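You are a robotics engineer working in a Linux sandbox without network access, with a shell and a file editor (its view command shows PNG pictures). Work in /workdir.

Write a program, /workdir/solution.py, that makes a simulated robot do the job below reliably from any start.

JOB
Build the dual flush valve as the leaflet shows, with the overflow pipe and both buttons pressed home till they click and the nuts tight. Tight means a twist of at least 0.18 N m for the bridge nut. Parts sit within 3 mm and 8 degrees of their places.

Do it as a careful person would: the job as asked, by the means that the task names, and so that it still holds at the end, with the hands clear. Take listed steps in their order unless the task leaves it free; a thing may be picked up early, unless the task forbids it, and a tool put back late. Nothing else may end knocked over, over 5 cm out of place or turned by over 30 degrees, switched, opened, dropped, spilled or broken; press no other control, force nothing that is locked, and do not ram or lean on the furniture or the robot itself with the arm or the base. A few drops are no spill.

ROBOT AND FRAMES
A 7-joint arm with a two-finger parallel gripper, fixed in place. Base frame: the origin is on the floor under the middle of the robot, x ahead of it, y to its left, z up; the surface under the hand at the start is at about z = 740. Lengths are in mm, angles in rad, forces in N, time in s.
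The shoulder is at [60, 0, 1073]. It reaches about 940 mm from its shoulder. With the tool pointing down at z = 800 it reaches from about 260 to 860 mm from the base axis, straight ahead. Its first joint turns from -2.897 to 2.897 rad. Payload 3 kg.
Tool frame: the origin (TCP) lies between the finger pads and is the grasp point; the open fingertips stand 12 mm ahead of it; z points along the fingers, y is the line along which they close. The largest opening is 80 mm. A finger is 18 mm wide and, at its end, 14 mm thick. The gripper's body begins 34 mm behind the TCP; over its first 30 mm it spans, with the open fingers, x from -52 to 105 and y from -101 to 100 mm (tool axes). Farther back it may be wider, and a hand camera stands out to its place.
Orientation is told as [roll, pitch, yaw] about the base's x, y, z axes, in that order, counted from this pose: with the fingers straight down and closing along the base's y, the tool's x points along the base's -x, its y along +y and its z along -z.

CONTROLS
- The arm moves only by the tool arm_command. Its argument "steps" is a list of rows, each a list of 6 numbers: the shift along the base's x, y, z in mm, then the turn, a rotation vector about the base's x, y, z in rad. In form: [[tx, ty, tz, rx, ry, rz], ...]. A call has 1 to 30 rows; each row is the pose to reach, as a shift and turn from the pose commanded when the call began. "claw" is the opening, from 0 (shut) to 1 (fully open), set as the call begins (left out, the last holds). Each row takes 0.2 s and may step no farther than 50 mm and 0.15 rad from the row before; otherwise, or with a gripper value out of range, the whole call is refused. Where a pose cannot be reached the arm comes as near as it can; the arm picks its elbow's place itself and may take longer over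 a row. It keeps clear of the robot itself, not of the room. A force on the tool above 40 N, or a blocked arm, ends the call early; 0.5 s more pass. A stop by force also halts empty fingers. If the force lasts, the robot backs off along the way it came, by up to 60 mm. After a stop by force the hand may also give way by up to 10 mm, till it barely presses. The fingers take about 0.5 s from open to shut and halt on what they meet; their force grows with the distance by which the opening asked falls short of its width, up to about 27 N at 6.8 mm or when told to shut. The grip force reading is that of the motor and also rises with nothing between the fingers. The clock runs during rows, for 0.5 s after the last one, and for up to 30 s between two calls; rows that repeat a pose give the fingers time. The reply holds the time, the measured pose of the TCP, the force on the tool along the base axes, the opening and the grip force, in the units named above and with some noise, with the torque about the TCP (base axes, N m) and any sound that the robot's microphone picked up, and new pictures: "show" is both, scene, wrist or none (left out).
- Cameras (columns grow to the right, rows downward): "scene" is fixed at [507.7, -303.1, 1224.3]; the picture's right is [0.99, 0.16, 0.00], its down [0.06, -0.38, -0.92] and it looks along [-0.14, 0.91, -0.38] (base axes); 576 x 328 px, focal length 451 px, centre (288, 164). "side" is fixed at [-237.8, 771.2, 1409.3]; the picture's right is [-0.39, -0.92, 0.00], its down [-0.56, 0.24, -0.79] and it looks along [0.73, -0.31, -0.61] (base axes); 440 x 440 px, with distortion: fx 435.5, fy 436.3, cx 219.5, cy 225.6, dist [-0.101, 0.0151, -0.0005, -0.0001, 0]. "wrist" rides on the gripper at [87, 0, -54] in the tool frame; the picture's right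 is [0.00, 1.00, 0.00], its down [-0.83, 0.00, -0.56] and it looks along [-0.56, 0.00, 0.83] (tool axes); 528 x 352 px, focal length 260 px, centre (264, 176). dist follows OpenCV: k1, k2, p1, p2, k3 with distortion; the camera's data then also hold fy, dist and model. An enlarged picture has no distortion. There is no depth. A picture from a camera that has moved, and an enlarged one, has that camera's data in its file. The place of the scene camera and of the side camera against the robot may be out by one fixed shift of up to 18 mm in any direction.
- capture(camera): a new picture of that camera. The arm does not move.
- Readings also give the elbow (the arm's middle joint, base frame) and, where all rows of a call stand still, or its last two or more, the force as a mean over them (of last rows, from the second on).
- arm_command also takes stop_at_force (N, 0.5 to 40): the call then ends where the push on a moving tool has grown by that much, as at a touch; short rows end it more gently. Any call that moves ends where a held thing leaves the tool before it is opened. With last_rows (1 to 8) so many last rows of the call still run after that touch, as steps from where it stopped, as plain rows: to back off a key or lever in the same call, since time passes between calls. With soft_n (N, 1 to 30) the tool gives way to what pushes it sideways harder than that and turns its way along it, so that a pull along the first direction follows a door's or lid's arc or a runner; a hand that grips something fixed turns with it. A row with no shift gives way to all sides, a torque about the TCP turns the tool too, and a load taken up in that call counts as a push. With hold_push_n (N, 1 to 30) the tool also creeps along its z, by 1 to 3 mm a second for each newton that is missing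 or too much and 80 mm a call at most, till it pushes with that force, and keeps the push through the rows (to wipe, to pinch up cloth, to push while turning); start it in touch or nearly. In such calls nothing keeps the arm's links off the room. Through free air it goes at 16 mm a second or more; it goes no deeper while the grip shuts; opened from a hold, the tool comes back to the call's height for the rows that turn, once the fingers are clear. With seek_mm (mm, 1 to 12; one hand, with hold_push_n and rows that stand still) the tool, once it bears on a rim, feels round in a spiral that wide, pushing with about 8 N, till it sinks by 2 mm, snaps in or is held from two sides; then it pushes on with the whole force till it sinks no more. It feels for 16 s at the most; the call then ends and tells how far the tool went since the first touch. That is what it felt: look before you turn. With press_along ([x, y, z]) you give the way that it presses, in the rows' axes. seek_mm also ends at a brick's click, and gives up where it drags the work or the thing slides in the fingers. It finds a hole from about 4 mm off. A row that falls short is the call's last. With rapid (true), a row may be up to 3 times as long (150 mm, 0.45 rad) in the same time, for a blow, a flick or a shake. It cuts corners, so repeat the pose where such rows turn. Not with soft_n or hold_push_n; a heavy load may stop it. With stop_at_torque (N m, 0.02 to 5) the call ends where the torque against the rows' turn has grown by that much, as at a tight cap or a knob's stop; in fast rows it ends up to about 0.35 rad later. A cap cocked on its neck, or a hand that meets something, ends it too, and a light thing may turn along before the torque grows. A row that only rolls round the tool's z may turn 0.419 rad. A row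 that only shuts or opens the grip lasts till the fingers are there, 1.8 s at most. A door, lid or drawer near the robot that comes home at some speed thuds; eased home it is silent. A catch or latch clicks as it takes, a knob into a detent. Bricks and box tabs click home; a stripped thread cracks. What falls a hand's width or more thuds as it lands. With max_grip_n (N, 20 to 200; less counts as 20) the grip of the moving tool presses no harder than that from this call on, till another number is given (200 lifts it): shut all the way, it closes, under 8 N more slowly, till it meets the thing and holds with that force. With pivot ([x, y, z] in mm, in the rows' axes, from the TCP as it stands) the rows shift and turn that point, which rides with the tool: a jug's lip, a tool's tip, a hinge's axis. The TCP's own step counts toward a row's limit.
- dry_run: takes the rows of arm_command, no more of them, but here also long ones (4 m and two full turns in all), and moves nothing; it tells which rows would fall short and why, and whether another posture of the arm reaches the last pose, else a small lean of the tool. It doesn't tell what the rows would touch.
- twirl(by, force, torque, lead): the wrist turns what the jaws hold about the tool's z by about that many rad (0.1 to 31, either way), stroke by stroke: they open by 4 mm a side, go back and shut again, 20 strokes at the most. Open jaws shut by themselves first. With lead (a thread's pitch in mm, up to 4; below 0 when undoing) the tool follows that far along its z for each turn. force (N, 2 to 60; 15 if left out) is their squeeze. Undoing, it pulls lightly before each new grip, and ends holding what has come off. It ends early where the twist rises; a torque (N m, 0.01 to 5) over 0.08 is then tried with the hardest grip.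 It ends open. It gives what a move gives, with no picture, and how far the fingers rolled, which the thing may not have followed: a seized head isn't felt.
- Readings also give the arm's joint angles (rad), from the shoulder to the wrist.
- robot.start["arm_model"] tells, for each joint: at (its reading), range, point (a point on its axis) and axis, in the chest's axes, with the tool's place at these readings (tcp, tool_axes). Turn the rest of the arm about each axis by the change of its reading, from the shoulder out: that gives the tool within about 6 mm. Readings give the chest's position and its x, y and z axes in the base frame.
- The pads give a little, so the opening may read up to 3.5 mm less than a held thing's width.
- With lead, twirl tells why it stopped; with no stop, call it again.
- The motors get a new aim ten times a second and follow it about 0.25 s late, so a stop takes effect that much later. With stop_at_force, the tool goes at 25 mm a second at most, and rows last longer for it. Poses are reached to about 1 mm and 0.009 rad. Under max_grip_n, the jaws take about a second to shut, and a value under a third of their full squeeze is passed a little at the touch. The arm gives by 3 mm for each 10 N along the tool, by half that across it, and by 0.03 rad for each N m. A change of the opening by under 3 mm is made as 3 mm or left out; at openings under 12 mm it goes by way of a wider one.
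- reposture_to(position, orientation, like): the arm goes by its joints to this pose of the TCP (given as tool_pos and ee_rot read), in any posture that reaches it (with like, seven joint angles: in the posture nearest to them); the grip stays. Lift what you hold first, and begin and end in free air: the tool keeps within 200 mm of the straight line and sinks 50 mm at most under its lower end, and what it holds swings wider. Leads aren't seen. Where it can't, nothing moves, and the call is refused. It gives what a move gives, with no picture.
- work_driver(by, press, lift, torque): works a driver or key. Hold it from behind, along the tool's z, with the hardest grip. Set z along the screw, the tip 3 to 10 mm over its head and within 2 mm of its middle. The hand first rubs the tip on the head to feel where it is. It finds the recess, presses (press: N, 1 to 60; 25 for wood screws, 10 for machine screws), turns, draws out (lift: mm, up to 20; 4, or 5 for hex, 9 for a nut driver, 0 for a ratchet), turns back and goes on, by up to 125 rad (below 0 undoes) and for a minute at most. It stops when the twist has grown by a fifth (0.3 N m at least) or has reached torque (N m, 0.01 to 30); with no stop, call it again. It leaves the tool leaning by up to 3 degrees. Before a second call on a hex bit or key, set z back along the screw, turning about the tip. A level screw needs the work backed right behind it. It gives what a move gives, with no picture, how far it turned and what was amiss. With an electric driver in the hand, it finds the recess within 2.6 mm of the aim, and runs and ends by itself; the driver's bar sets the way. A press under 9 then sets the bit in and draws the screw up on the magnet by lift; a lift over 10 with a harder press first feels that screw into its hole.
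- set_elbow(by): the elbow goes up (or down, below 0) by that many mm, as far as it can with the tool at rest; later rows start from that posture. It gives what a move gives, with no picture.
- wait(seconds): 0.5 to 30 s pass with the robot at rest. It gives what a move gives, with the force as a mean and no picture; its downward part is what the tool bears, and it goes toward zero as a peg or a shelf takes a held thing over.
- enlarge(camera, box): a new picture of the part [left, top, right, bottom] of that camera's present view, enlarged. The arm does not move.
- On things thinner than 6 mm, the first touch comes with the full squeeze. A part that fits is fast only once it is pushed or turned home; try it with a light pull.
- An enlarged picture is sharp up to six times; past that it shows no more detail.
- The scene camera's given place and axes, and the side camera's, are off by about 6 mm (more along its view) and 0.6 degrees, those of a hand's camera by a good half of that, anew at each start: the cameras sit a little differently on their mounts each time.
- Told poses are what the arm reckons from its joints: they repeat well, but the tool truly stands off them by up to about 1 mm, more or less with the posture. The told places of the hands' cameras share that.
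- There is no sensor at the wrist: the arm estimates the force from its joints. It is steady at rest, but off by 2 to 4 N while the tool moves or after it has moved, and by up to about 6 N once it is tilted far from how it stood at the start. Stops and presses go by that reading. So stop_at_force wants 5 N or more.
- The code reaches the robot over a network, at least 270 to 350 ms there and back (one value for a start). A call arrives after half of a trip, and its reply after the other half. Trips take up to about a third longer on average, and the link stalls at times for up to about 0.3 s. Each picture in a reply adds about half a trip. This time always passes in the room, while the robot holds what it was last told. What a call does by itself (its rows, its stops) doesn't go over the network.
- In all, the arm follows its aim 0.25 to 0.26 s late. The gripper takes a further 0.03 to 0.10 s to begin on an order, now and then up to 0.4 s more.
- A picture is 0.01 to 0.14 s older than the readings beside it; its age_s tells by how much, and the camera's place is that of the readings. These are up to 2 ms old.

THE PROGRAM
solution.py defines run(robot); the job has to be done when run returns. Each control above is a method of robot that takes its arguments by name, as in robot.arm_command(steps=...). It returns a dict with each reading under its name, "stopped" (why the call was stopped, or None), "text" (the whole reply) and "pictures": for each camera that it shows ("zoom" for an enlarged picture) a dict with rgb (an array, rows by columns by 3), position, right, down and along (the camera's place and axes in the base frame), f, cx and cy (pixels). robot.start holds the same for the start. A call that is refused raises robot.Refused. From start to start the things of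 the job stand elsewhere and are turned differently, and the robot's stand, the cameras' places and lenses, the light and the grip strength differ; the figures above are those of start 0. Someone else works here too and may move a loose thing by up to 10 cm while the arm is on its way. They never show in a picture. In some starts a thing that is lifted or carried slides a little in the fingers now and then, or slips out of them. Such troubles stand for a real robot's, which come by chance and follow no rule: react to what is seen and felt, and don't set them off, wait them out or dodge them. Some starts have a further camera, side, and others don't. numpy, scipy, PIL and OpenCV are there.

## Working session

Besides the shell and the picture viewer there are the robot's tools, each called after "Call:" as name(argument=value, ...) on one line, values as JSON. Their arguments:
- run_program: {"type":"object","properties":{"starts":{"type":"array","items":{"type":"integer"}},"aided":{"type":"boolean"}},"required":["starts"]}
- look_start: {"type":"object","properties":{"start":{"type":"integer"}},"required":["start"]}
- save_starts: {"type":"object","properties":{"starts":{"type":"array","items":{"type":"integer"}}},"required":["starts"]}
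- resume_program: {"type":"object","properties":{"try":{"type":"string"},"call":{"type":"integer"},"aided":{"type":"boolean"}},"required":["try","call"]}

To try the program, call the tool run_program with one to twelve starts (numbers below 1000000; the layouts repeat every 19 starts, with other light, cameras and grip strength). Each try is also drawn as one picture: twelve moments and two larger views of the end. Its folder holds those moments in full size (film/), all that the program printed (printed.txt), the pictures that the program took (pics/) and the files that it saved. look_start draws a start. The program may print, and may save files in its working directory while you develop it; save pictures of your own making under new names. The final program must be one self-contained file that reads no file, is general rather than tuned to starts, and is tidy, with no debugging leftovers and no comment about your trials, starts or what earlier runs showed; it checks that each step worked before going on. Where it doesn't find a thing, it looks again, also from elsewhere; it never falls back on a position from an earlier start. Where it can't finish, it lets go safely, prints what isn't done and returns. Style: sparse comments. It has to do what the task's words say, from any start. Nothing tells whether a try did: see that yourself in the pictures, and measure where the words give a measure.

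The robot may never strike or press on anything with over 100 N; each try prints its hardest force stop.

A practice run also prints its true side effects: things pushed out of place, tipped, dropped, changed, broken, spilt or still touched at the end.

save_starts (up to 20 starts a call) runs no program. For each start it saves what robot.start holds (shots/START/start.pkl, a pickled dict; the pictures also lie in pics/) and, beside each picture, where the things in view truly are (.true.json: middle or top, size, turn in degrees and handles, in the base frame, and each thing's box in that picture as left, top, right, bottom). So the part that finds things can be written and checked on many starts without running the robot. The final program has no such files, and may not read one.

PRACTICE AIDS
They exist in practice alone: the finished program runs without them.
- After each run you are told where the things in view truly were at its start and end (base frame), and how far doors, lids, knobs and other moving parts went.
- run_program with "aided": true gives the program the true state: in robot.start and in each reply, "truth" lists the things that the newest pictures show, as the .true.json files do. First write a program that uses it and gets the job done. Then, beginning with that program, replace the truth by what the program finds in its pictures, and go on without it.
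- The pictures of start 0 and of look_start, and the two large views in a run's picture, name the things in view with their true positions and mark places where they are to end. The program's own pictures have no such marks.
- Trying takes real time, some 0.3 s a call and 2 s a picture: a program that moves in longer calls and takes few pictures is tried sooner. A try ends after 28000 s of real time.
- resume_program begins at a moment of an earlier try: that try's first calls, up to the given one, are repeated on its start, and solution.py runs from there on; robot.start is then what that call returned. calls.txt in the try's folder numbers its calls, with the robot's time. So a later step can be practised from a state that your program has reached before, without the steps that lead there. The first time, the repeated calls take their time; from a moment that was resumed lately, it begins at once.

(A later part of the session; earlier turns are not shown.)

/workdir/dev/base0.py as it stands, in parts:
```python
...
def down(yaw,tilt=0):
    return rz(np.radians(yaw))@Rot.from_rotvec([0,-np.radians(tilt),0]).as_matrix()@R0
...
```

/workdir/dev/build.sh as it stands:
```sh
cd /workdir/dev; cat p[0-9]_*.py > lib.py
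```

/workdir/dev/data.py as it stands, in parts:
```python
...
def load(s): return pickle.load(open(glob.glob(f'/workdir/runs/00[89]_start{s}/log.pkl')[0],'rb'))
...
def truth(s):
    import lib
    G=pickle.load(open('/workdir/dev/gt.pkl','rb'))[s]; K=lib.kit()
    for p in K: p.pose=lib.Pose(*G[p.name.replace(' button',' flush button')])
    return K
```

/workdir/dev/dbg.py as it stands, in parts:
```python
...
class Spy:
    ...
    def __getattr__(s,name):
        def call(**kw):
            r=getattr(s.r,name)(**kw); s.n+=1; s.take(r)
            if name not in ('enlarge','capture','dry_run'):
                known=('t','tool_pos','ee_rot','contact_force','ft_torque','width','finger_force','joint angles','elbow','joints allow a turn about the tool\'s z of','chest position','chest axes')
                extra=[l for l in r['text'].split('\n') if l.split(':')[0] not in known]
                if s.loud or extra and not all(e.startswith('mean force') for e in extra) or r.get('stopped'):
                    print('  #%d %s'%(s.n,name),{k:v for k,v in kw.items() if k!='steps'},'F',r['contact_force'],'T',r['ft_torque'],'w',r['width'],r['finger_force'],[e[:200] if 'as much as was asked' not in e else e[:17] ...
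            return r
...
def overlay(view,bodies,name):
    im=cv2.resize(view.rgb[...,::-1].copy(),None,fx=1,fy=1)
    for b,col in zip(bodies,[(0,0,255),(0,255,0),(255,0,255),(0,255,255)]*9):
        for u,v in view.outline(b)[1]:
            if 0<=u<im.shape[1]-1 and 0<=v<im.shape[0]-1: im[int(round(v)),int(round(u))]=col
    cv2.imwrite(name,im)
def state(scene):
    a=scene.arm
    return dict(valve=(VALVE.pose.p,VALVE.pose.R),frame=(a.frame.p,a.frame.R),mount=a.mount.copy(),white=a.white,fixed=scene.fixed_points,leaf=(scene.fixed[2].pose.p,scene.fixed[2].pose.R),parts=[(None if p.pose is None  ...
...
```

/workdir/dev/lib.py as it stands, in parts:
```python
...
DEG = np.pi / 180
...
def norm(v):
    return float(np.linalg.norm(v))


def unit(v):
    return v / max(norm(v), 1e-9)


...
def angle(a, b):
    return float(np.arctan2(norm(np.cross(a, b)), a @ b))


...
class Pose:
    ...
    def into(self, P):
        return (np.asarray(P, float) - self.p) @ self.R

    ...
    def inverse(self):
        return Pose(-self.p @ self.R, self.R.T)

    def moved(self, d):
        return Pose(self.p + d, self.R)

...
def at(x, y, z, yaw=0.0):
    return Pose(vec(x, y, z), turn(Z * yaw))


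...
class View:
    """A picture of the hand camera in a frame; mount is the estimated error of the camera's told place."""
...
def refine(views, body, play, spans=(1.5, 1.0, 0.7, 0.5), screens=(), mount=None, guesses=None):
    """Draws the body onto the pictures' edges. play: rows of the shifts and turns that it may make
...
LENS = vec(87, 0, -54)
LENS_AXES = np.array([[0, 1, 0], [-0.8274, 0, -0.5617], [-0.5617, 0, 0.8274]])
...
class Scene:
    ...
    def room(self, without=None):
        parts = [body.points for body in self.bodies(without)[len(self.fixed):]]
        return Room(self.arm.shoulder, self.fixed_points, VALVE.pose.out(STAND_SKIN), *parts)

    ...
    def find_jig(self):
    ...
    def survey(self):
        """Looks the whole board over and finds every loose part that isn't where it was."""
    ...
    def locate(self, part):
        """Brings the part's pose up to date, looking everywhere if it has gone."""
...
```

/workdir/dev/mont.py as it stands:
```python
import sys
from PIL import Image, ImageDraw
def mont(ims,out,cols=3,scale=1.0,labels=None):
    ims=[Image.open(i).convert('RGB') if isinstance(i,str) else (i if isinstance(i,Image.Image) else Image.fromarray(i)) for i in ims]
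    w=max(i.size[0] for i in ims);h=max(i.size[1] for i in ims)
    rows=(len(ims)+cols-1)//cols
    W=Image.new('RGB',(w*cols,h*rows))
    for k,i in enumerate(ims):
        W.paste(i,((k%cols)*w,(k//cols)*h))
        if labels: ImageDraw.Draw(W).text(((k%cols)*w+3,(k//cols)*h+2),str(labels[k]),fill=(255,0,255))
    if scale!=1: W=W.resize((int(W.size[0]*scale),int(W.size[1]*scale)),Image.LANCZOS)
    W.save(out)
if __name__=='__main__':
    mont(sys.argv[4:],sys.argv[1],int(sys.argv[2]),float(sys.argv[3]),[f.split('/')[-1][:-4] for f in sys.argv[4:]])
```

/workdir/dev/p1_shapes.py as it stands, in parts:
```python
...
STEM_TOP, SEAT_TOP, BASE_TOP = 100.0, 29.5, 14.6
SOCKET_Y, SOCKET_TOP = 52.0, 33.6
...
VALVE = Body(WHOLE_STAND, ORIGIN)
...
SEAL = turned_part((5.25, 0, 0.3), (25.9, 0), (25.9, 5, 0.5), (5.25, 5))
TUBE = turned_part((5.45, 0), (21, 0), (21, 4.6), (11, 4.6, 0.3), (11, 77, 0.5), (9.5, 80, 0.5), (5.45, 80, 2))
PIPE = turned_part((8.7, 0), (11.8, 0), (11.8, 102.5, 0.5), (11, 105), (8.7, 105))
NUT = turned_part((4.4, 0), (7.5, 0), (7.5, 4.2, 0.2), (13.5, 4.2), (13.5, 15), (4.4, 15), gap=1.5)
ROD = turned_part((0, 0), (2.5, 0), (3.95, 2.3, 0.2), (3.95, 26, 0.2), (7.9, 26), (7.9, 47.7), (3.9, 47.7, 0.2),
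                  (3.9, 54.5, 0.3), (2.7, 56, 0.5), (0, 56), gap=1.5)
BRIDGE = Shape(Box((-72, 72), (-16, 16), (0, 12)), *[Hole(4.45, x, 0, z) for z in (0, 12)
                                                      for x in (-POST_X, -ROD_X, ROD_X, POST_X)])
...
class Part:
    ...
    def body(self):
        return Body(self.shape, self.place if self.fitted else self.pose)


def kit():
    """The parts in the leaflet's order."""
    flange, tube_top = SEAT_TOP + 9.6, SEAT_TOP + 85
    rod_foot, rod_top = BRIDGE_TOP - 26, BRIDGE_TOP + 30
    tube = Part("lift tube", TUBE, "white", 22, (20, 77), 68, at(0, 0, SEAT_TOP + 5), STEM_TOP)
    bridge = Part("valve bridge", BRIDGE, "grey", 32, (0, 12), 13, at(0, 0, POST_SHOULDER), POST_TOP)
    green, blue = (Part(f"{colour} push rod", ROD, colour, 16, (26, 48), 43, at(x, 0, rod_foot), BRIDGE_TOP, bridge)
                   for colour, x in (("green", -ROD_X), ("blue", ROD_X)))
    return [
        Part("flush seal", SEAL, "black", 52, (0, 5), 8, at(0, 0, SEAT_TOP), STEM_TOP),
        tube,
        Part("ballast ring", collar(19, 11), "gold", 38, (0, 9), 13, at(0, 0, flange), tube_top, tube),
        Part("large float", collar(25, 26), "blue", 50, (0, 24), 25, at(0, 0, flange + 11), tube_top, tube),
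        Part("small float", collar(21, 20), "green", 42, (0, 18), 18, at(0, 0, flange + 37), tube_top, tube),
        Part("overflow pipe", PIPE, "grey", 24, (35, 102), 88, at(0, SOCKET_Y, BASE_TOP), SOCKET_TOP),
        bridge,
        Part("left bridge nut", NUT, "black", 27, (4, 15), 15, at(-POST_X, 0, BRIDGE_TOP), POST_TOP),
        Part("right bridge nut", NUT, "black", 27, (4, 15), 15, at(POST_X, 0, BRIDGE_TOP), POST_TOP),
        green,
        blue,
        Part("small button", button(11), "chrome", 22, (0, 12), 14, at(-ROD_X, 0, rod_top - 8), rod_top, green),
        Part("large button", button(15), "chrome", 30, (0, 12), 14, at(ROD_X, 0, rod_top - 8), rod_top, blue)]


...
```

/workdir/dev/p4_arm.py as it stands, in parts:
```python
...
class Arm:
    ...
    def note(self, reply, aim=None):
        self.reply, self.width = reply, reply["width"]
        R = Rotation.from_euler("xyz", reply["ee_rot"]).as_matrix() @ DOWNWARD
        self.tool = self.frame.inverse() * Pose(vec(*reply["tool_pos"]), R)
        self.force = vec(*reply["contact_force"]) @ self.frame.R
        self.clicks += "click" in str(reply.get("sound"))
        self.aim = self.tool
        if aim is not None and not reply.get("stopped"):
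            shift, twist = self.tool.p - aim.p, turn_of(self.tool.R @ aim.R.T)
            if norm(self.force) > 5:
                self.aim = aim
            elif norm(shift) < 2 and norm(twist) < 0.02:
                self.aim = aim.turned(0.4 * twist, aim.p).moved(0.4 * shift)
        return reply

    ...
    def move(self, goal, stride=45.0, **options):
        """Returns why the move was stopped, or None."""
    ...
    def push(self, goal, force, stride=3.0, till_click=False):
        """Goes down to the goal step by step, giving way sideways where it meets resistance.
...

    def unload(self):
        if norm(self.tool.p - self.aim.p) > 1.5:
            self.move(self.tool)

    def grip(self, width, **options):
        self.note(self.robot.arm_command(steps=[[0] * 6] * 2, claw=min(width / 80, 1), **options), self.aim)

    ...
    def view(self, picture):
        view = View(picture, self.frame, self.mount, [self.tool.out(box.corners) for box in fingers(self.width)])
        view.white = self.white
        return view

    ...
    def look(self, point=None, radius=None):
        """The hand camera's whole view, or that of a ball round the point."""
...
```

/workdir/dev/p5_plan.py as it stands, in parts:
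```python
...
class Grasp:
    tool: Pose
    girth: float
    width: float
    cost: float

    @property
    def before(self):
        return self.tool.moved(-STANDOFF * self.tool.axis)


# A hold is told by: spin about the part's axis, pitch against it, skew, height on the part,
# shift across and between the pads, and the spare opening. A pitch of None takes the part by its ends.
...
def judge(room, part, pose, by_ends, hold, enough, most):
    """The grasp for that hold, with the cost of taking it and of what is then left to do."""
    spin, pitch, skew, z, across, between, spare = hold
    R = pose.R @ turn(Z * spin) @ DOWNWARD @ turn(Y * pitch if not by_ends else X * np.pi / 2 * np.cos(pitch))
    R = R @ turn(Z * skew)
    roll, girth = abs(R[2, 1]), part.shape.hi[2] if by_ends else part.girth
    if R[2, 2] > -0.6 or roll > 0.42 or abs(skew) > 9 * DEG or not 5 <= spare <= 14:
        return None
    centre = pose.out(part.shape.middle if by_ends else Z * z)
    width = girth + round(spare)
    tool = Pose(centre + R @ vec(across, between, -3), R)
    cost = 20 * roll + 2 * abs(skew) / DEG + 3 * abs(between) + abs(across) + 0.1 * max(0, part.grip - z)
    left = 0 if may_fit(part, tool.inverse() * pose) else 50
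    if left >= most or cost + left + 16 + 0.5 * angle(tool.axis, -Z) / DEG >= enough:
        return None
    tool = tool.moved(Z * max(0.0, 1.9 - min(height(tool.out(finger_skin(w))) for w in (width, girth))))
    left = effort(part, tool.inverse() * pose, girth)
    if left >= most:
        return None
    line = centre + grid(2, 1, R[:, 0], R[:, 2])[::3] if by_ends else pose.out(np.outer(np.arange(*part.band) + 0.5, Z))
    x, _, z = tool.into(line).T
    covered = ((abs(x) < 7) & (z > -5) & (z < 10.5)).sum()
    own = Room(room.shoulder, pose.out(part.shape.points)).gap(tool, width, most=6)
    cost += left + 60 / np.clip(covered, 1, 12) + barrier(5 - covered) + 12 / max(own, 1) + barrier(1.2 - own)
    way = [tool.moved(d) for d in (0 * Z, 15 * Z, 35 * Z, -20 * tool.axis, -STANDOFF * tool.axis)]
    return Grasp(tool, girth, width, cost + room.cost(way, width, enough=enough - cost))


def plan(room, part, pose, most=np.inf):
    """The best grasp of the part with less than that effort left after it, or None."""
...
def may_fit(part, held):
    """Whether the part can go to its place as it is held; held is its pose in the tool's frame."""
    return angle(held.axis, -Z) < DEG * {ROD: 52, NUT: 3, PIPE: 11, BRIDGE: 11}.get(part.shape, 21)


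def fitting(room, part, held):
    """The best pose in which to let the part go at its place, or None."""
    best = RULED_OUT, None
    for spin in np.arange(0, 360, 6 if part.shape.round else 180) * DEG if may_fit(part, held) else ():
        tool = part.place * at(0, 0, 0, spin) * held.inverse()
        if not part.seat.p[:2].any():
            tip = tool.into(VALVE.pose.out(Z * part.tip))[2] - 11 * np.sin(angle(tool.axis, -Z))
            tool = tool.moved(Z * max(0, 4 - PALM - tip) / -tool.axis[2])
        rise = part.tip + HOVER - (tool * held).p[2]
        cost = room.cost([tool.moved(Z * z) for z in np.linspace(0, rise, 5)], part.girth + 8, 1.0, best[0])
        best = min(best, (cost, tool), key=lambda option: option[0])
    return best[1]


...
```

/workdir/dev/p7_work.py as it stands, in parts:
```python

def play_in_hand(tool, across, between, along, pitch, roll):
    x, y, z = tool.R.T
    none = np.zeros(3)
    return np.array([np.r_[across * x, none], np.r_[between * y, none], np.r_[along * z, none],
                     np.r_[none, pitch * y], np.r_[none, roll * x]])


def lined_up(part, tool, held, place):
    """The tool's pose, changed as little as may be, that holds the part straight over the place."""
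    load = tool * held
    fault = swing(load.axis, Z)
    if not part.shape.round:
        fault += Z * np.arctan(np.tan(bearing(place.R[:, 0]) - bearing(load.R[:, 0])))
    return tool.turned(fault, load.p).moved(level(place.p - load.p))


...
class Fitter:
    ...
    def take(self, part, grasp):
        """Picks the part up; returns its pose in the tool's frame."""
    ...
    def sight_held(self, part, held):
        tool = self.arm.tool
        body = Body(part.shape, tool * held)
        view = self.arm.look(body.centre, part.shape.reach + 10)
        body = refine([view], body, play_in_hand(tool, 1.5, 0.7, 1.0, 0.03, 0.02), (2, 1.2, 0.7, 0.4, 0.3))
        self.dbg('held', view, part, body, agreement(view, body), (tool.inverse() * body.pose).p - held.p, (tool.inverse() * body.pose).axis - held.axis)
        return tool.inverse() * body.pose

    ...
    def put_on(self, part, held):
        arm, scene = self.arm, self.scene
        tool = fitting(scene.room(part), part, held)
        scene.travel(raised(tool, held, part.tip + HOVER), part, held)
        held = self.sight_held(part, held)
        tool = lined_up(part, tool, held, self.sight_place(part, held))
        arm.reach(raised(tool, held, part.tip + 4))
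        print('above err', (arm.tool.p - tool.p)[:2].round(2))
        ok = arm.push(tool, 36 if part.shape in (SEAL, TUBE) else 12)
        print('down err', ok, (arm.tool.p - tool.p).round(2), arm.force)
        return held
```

Call:
resume_program(try="019_start3", call=391, aided=true)

```text
start 3: the program ran to its end; ended at 522 s after 6 calls; force stops 0; side effects: none; picture: runs/020_start3/film.png
truly, at the start (base frame, mm): flush seal middle [472.0, 628.0, 761.0], turned -45.0 degrees; lift tube middle [535.0, 385.0, 789.0], turned 50.0 degrees; ballast ring middle [307.0, 499.0, 754.0], turned 170.0 degrees; large float middle [329.0, 573.0, 762.0], turned 51.0 degrees; small float middle [418.0, 713.0, 759.0], turned 32.0 degrees; valve bridge middle [590.0, 276.0, 755.0], turned 138.0 degrees; green push rod middle [386.0, 417.0, 777.0], turned -101.0 degrees; blue push rod middle [663.0, 284.0, 777.0], turned -169.0 degrees; overflow pipe middle [331.0, 677.0, 801.0], turned -45.0 degrees; bridge nut middle [746.0, 422.0, 756.0], turned -178.0 degrees; small flush button middle [342.0, 447.0, 756.0], turned 72.0 degrees; bridge nut middle [407.0, 511.0, 756.0], turned 115.0 degrees; large flush button middle [745.0, 337.0, 756.0], turned 169.0 degrees
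truly, at the end (base frame, mm): flush seal middle [550.0, 508.0, 781.0], turned -143.0 degrees; lift tube middle [551.0, 507.0, 824.0], turned 64.0 degrees; ballast ring middle [550.0, 505.0, 862.0], turned 160.0 degrees; large float middle [381.0, 652.0, 762.0], turned 50.0 degrees; small float middle [418.0, 714.0, 759.0], turned 32.0 degrees; valve bridge middle [590.0, 276.0, 755.0], turned 138.0 degrees; green push rod middle [386.0, 417.0, 777.0], turned -101.0 degrees; blue push rod middle [663.0, 284.0, 777.0], turned -169.0 degrees; overflow pipe middle [331.0, 677.0, 801.0], turned -45.0 degrees; bridge nut middle [746.0, 422.0, 756.0], turned -178.0 degrees; small flush button middle [342.0, 447.0, 756.0], turned 72.0 degrees; bridge nut middle [407.0, 511.0, 756.0], turned 115.0 degrees; large flush button middle [745.0, 337.0, 756.0], turned 169.0 degrees; flush valve stand middle [559.0, 516.0, 831.0], turned -45.0 degrees; flush valve board middle [511.0, 469.0, 758.0], turned -45.0 degrees; flush valve leaflet middle [689.0, 744.0, 873.0], turned -39.0 degrees
[ -0.64   0.59 157.68] [ 0.82 -0.57  0.1 ] [-0.5  0.4  2.1] [0.01, -0.07, 0.04] posts [[ 47.45 -31.68  -2.57]
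 [-44.33  31.83 -11.85]]
```

```bash
cd /workdir/runs/020_start3; ls pics; python3 ../../dev/mont.py /tmp/m.png 2 1 pics/*zoom.png
```

```text
439_scene.json
439_scene.png
440_zoom.json
440_zoom.png
441_side.json
441_side.png
442_zoom.json
442_zoom.png
443_zoom.json
443_zoom.png
```

```bash
cd /workdir/runs; sed -n 380,397p 019_start3/calls.txt | tr '\n' ';'; echo; tail -12 020_start3/calls.txt | tr '\n' ';'; echo; wc -l 019_start3/calls.txt; ls 019_start3/pics | grep png | tr '\n' ' '; python3 - <<'E'
import json,glob,pickle,sys
sys.path.insert(0,'/workdir/dev')
from lib import *
np.set_printoptions(precision=2,suppress=True)
S=pickle.load(open('/workdir/dev/state126.pkl','rb')); J=Pose(*S['frame'])
for f in sorted(glob.glob('/workdir/runs/019_start3/pics/*.json'))[55:90]:
    m=json.load(open(f))
    if 'position' not in m: print(m.keys()); break
    A=np.array([m[k] for k in ('right','down','along')])@J.R; R=A.T@LENS_AXES; p=J.into(m['position'])-R@LENS
    if norm(p[:2])<10: print(f[-13:],p,R[:,0],R[:,2])
E
```

```text
380 507.4 s arm_command;381 507.8 s enlarge;382 508.2 s enlarge;383 508.7 s enlarge;384 509.9 s arm_command;385 510.9 s arm_command;386 511.9 s arm_command;387 512.9 s arm_command;388 513.9 s arm_command;389 514.9 s arm_command;390 515.9 s arm_command;391 516.9 s arm_command;392 517.9 s arm_command;393 519.3 s arm_command;394 520.3 s arm_command;395 520.6 s enlarge;396 522.0 s arm_command;397 523.8 s arm_command;
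386 512.9 s arm_command;387 513.9 s arm_command;388 514.9 s arm_command;389 515.9 s arm_command;390 516.9 s arm_command;391 517.9 s arm_command;392 519.2 s wait;393 519.5 s capture;394 520.0 s enlarge;395 520.5 s capture;396 520.9 s enlarge;397 521.4 s enlarge;
543 019_start3/calls.txt
154_zoom.png 158_zoom.png 161_zoom.png 166_zoom.png 171_zoom.png 176_zoom.png 177_zoom.png 203_zoom.png 207_zoom.png 211_zoom.png 215_zoom.png 225_zoom.png 227_zoom.png 231_zoom.png 237_zoom.png 241_zoom.png 242_zoom.png 277_zoom.png 281_zoom.png 284_zoom.png 289_zoom.png 294_zoom.png 298_zoom.png 299_zoom.png 301_zoom.png 323_zoom.png 327_zoom.png 329_zoom.png 333_zoom.png 340_zoom.png 342_zoom.png 345_zoom.png 346_zoom.png 347_zoom.png 348_zoom.png 349_zoom.png 352_zoom.png 353_zoom.png 354_zoom.png 355_zoom.png 356_zoom.png 359_zoom.png 360_zoom.png 361_zoom.png 362_zoom.png 363_zoom.png 367_zoom.png 368_zoom.png 369_zoom.png 370_zoom.png 371_zoom.png 375_zoom.png 376_zoom.png 377_zoom.png 378_zoom.png 379_zoom.png 383_zoom.png 384_zoom.png 385_zoom.png 386_zoom.png 387_zoom.png 390_zoom.png 393_zoom.png 397_zoom.png 402_zoom.png 409_zoom.png 412_zoom.png 416_zoom.png 421_zoom.png 425_zoom.png 426_zoom.png 427_zoom.png 440_zoom.png 444_zoom.png 447_zoom.png 451_zoom.png 457_zoom.png 461_zoom.png 462_zoom.png 463_zoom.png 475_zoom.png 479_zoom.png 482_zoom.png 486_zoom.png 491_zoom.png 495_zoom.png 496_zoom.png 521_zoom.png 525_zoom.png 528_zoom.png 533_zoom.png 538_zoom.png 542_zoom.png 543_zoom.png 566_zoom.png 569_zoom.png 571_zoom.png 575_zoom.png 580_zoom.png 584_zoom.png 585_zoom.png 425_zoom.json [  0.61   0.32 151.64] [ 0.82 -0.56  0.09] [ 0.07 -0.06 -1.  ]
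426_zoom.json [  0.61   0.3  151.64] [ 0.82 -0.56  0.09] [ 0.07 -0.06 -1.  ]
427_zoom.json [  0.61   0.3  151.63] [ 0.82 -0.56  0.09] [ 0.07 -0.06 -1.  ]
440_zoom.json [ -0.23   1.03 165.99] [ 0.82 -0.56  0.1 ] [ 0.08 -0.06 -1.  ]
461_zoom.json [  1.5    0.86 150.5 ] [ 0.95  0.24 -0.18] [-0.17 -0.06 -0.98]
462_zoom.json [  1.44   0.76 150.5 ] [ 0.95  0.24 -0.18] [-0.17 -0.06 -0.98]
463_zoom.json [  1.51   0.84 150.6 ] [ 0.95  0.24 -0.18] [-0.17 -0.06 -0.98]
475_zoom.json [  2.51   1.92 165.81] [ 0.95  0.24 -0.18] [-0.17 -0.05 -0.98]
```

View /tmp/m.png

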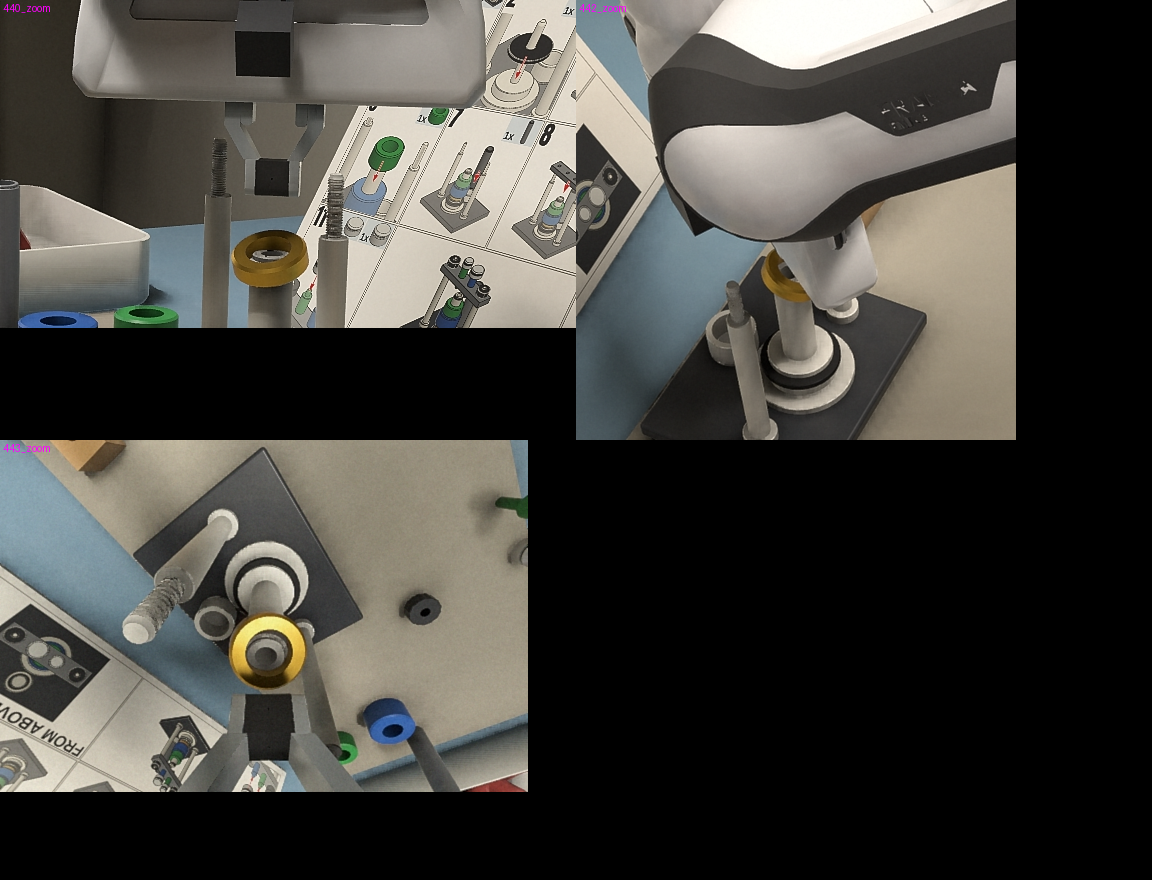

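```bash
cd /workdir/dev
python3 - <<'E'
s=open('p4_arm.py').read()
s=s.replace('''self.clicks += "click" in str(reply.get("sound"))''','''self.clicks += any(sound in str(reply.get("heard")) for sound in ("snap", "click"))''')
s=s.replace('''    def unload(self):''','''    def seek(self, force):
        """Feels round for the way in, and follows it down."""
        self.note(self.robot.arm_command(steps=[[0] * 6] * 3, hold_push_n=force, seek_mm=3,
                                         press_along=list(self.frame.R @ -Z)))

    def unload(self):''')
open('p4_arm.py','w').write(s)
s=open('p5_plan.py').read()
s=s.replace("""    left = 0 if may_fit(part, tool.inverse() * pose) else 50
""","""    fits = may_fit(part, tool.inverse() * pose)
    cost += 1.2 * angle(tool.axis, -pose.axis) / DEG if fits and part.shape is not ROD else 0
    left = 0 if fits else 50
""")
s=s.replace("NUT: 3, PIPE: 11, BRIDGE: 11}.get(part.shape, 21)","NUT: 3, PIPE: 11, BRIDGE: 11}.get(part.shape, 16)")
s=s.replace("part.girth + 8, 1.0, best[0])","part.girth + 8, 2.0, best[0])")
open('p5_plan.py','w').write(s)
s=open('p1_shapes.py').read()
s=s.replace("at(0, SOCKET_Y, BASE_TOP), SOCKET_TOP)","at(0, SOCKET_Y, BASE_TOP + 1.5), SOCKET_TOP)")
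open('p1_shapes.py','w').write(s)

s=open('p7_work.py').read()
a=s.index("def play_in_hand"); b=s.index("def lined_up")
s=s[:a]+'''def play_in_hand(tool, sideways):
    """How a thing may move between the pads: it sags, swings, and only by sideways does more than that."""
    _, y, _ = tool.R.T
    sag = unit(Z - (Z @ y) * y)
    shifts, turns = [1.5 * sag, 0.7 * y, sideways * np.cross(y, sag)], [0.02 * y, 0.01 * np.cross(y, sag)]
    return np.vstack([np.c_[shifts, np.zeros((3, 3))], np.c_[np.zeros((2, 3)), turns]])


'''+s[b:]
s=s.replace("play_in_hand(tool, 1.5, 0.7, 1.0, 0.03, 0.02)","play_in_hand(tool, 0.02)")
s=s.replace("        body = refine([view], body, play_in_hand","        self.keep('held', view, part, body)\n        body = refine([view], body, play_in_hand")
a=s.index("        print('above err'")
s=s[:a]+'''        print('above err', (arm.tool.p - tool.p)[:2].round(2))
        if part.shape is NUT:
            tool = tool.moved(8 * Z)
        tight = part.shape in (SEAL, TUBE)
        ok = arm.push(tool, 36 if tight else 7)
        print('down err', ok, (arm.tool.p - tool.p).round(2), 'foot', (arm.tool * held).p[2].round(1), part.tip, arm.force)
        if not tight and arm.tool.p[2] > tool.p[2] + 4:
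            arm.unload()
            arm.seek(8)
            print('seek err', (arm.tool.p - tool.p).round(2), 'foot', (arm.tool * held).p[2].round(1), arm.force)
        if part.shape is TUBE:
            arm.push(arm.tool.moved(-3 * Z), 30)
        if part.clicks:
            clicks = arm.clicks
            arm.push(arm.tool.moved(-6 * Z), 26, till_click=True)
            print('clicks', arm.clicks - clicks, 'foot', (arm.tool * held).p[2].round(1), arm.force)
        arm.unload()
        if part.shape is NUT:
            for _ in range(4):
                r = arm.note(self.robot.twirl(by=31, force=15, torque=0.27, lead=2))
                print('foot', (arm.tool * held).p.round(1), arm.tool.R[:, 0])
                if 'twist' in r['text']:
                    break
        arm.grip(part.girth + 8)
        arm.move(arm.aim.moved(45 * Z))
        return held
'''
open('p7_work.py','w').write(s)
s=open('p1_shapes.py').read()
s=s.replace('''    @property
    def place(self):''','''    @property
    def clicks(self):
        return self.shape is PIPE or self.colour == "chrome"

    @property
    def place(self):''')
open('p1_shapes.py','w').write(s)
s=open('dbg.py').read()
s=s.replace("'chest position','chest axes')","'chest position','chest axes','stops so far')")
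s+='''
def hooks(f):
    arm=f.arm; sc=f.scene; f.kept=[]
    def dbg(tag,view,part,seen,*a):
        print(tag,*[np.array(x) for x in a]); overlay(view,[seen],'%s%d_%d.png'%(tag,sc.parts.index(part),f.robot.n))
    def keep(tag,view,part,body):
        f.kept.append(dict(tag=tag,n=f.robot.n,k=sc.parts.index(part),view={k:v for k,v in view.__dict__.items() if k!='cache'},pose=(body.pose.p,body.pose.R),tool=(arm.tool.p,arm.tool.R),width=arm.width,valve=(VALVE.pose.p,VALVE.pose.R)))
    f.dbg=dbg; f.keep=keep
def thaw(d):
    v=View.__new__(View); v.__dict__.update(d); v.cache={}; return v
'''
open('dbg.py','w').write(s)
E
sh build.sh
cat > /workdir/solution.py <<'E'
import sys; sys.path.insert(0,'/workdir/dev')
from dbg import *
def run(robot):
    robot=Spy(robot); f=Fitter(robot); sc=f.scene; arm=f.arm; hooks(f); t0=time.time()
    sc.find_jig(); print('jig',arm.frame.p,arm.mount)
    sc.survey(); pickle.dump(state(sc),open('state%d.pkl'%robot.n,'wb'))
    try:
      for part in sc.parts:
        for k in range(5):
          try:
            print('==',part.name,robot.n,round(time.time()-t0))
            sc.locate(part); g=plan(sc.room(part),part,part.pose)
            held=f.take(part,g)
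            held=f.put_on(part,held); break
          except Trouble as e:
            print(e, arm.tool.p); arm.grip(max(arm.width,g.width)); arm.move(arm.aim.moved(40*Z))
        part.pose=part.place; part.fitted=True
        v=arm.look(part.body.centre,part.shape.reach+20); f.keep('placed',v,part,part.body); t=robot.truth[part.name.replace(' button',' flush button').replace('left ','').replace('right ','')]; print('true',arm.frame.into(t['centre'])-part.body.centre)
        pickle.dump(state(sc),open('state%d.pkl'%robot.n,'wb'))
    finally:
      pickle.dump(f.kept,open('kept.pkl','wb'))
      sys.stdout.write('.'*3000+'\n')
E
```

```text
(no output)
```

Call:
run_program(starts=[6,8], aided=true)

```text
start 6: the program crashed; ended at 199 s after 138 calls; force stops 0; side effects: none; picture: runs/021_start6/film.png
truly, at the start (base frame, mm): flush seal middle [402.0, 699.0, 761.0], turned -45.0 degrees; lift tube middle [367.0, 779.0, 789.0], turned -91.0 degrees; ballast ring middle [374.0, 544.0, 754.0], turned 113.0 degrees; large float middle [193.0, 602.0, 762.0], turned -166.0 degrees; small float middle [293.0, 666.0, 759.0], turned 30.0 degrees; valve bridge middle [453.0, 370.0, 755.0], turned 131.0 degrees; green push rod middle [504.0, 285.0, 777.0], turned 139.0 degrees; blue push rod middle [347.0, 436.0, 777.0], turned 49.0 degrees; overflow pipe middle [260.0, 748.0, 801.0], turned -45.0 degrees; bridge nut middle [711.0, 384.0, 756.0], turned -159.0 degrees; small flush button middle [605.0, 337.0, 756.0], turned 159.0 degrees; bridge nut middle [669.0, 419.0, 756.0], turned -116.0 degrees; large flush button middle [603.0, 457.0, 756.0], turned 50.0 degrees; flush valve board middle [441.0, 540.0, 758.0], turned -45.0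 degrees; flush valve stand middle [488.0, 587.0, 831.0], turned -45.0 degrees; apricot towel middle [747.0, 201.0, 759.0], its own corners [[622.0, 203.0, 747.0], [755.0, 77.0, 747.0], [871.0, 211.0, 792.0], [754.0, 338.0, 747.0]], 30% lying open
truly, at the end (base frame, mm): flush seal middle [480.0, 579.0, 815.0], turned -39.0 degrees; lift tube middle [367.0, 779.0, 789.0], turned -91.0 degrees; ballast ring middle [374.0, 544.0, 754.0], turned 113.0 degrees; large float middle [193.0, 602.0, 762.0], turned -166.0 degrees; small float middle [293.0, 666.0, 759.0], turned 30.0 degrees; valve bridge middle [453.0, 370.0, 755.0], turned 131.0 degrees; green push rod middle [504.0, 285.0, 777.0], turned 139.0 degrees; blue push rod middle [347.0, 436.0, 777.0], turned 49.0 degrees; overflow pipe middle [260.0, 748.0, 801.0], turned -45.0 degrees; bridge nut middle [711.0, 384.0, 756.0], turned -159.0 degrees; small flush button middle [605.0, 337.0, 756.0], turned 159.0 degrees; bridge nut middle [669.0, 419.0, 756.0], turned -116.0 degrees; large flush button middle [603.0, 458.0, 756.0], turned 50.0 degrees; flush valve stand middle [488.0, 587.0, 831.0], turned -45.0 degrees; small red t-shirt middle [130.0, 888.0, 774.0], its own corners (two of the hem, then the upper outer ends) [[161.0, 873.0, 753.0], [147.0, 896.0, 745.0], [150.0, 990.0, 745.0], [78.0, 798.0, 746.0]], the middle of its top edge [87.0, 907.0, 746.0], 21% lying open; flush valve board middle [441.0, 540.0, 758.0], turned -45.0 degrees
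..........................................................................................................................................................................................................................................................................................................................................................................................................................................................................................................................................................................................................................................................................................................................................................................................................................................................................................................................................................................................................................................................................................................................................................................................................................................................................................................................................................................................................................................................................................................................................................................................................................................................................................................................................................................................................................................................................................................................................................................................................................................................................................................
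Traceback (most recent call last):
  File "solution.py", line 13, in run
    held=f.take(part,g)
  File "/workdir/dev/lib.py", line 1484, in take
    arm.grip(grasp.width)
             ^^^^^^^^^^^
AttributeError: 'NoneType' object has no attribute 'width'

start 8: the program crashed; ended at 694 s after 524 calls; force stops 0; side effects: flush nut0 is still touched; picture: runs/021_start8/film.png
truly, at the start (base frame, mm): flush seal middle [331.0, 628.0, 761.0], turned -45.0 degrees; lift tube middle [252.0, 693.0, 789.0], turned 158.0 degrees; ballast ring middle [257.0, 500.0, 754.0], turned 138.0 degrees; large float middle [190.0, 583.0, 762.0], turned -69.0 degrees; small float middle [238.0, 429.0, 759.0], turned -155.0 degrees; valve bridge middle [388.0, 333.0, 755.0], turned -48.0 degrees; green push rod middle [557.0, 453.0, 777.0], turned -28.0 degrees; blue push rod middle [629.0, 293.0, 777.0], turned -34.0 degrees; overflow pipe middle [190.0, 677.0, 801.0], turned -45.0 degrees; bridge nut middle [298.0, 558.0, 756.0], turned 77.0 degrees; small flush button middle [399.0, 399.0, 756.0], turned -153.0 degrees; bridge nut middle [511.0, 271.0, 756.0], turned 137.0 degrees; large flush button middle [453.0, 363.0, 756.0], turned -9.0 degrees; apricot towel middle [676.0, 130.0, 759.0], its own corners [[551.0, 133.0, 747.0], [684.0, 6.0, 747.0], [800.0, 140.0, 792.0], [683.0, 268.0, 747.0]], 30% lying open; towel basket middle [681.0, 136.0, 757.0], turned -45.0 degrees; flush valve board middle [370.0, 469.0, 758.0], turned -45.0 degrees
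truly, at the end (base frame, mm): flush seal middle [409.0, 508.0, 781.0], turned -37.0 degrees; lift tube middle [409.0, 508.0, 824.0], turned -153.0 degrees; ballast ring middle [409.0, 509.0, 794.0], turned 128.0 degrees; large float middle [409.0, 508.0, 813.0], turned -81.0 degrees; small float middle [409.0, 508.0, 836.0], turned -144.0 degrees; valve bridge middle [409.0, 508.0, 890.0], turned -45.0 degrees; green push rod middle [557.0, 453.0, 777.0], turned -28.0 degrees; blue push rod middle [630.0, 293.0, 777.0], turned -34.0 degrees; overflow pipe middle [446.0, 545.0, 818.0], turned -100.0 degrees; bridge nut middle [297.0, 557.0, 787.0], turned 77.0 degrees; small flush button middle [399.0, 399.0, 756.0], turned -153.0 degrees; bridge nut middle [511.0, 271.0, 756.0], turned 137.0 degrees; large flush button middle [453.0, 363.0, 756.0], turned -9.0 degrees; flush valve board middle [370.0, 469.0, 758.0], turned -45.0 degrees; flush valve stand middle [417.0, 516.0, 831.0], turned -45.0 degrees; flush valve leaflet middle [629.0, 626.0, 873.0], turned -42.0 degrees
.....................................................................................................................................................................................................................................................................................................................................................................................................................................................................................................................................................................................................................................................................................................................................................................................................................................................................................................................................................................................................................................................................................................................................................................................................................................................................................................................................................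....................................................................................................................................................................................................................................................................................................................................................................................................................................................................................................................................
Traceback (most recent call last):
  File "solution.py", line 14, in run
    held=f.put_on(part,held); break
  File "/workdir/dev/lib.py", line 1533, in put_on
    scene.travel(raised(tool, held, part.tip + HOVER), part, held)
                 ~~~~~~^^^^^^^^^^^^^^^^^^^^^^^^^^^^^^
  File "/workdir/dev/lib.py", line 1473, in raised
    return tool.moved(Z * (z - (tool * held).p[2]))
           ^^^^^^^^^^
AttributeError: 'NoneType' object has no attribute 'moved'
```

```bash
cd /workdir; ls; ls dev; wc -l dev/p*.py dev/dbg.py
```

```text
dev
pics
runs
shots
solution.py
start0
tab.py
v1.png
v2.png
__pycache__
arm0.py
base0.py
build.sh
c1.py
cal.pkl
d0.py
d1.py
data.py
dbg.py
g0.py
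g1.py
gt.pkl
gt.py
leaf.pkl
lib.py
m1.py
m2.py
m3.py
m4.py
m5.py
measure.py
mont.py
p0_head.py
p1_shapes.py
p2_vision.py
p3_find.py
p4_arm.py
p5_plan.py
p6_job.py
p7_work.py
par.sh
stand.pkl
state126.pkl
t0.py
t1.py
v0.py
   92 dev/p0_head.py
  304 dev/p1_shapes.py
  250 dev/p2_vision.py
  184 dev/p3_find.py
  195 dev/p4_arm.py
  253 dev/p5_plan.py
  173 dev/p6_job.py
  111 dev/p7_work.py
   48 dev/dbg.py
 1610 total
```

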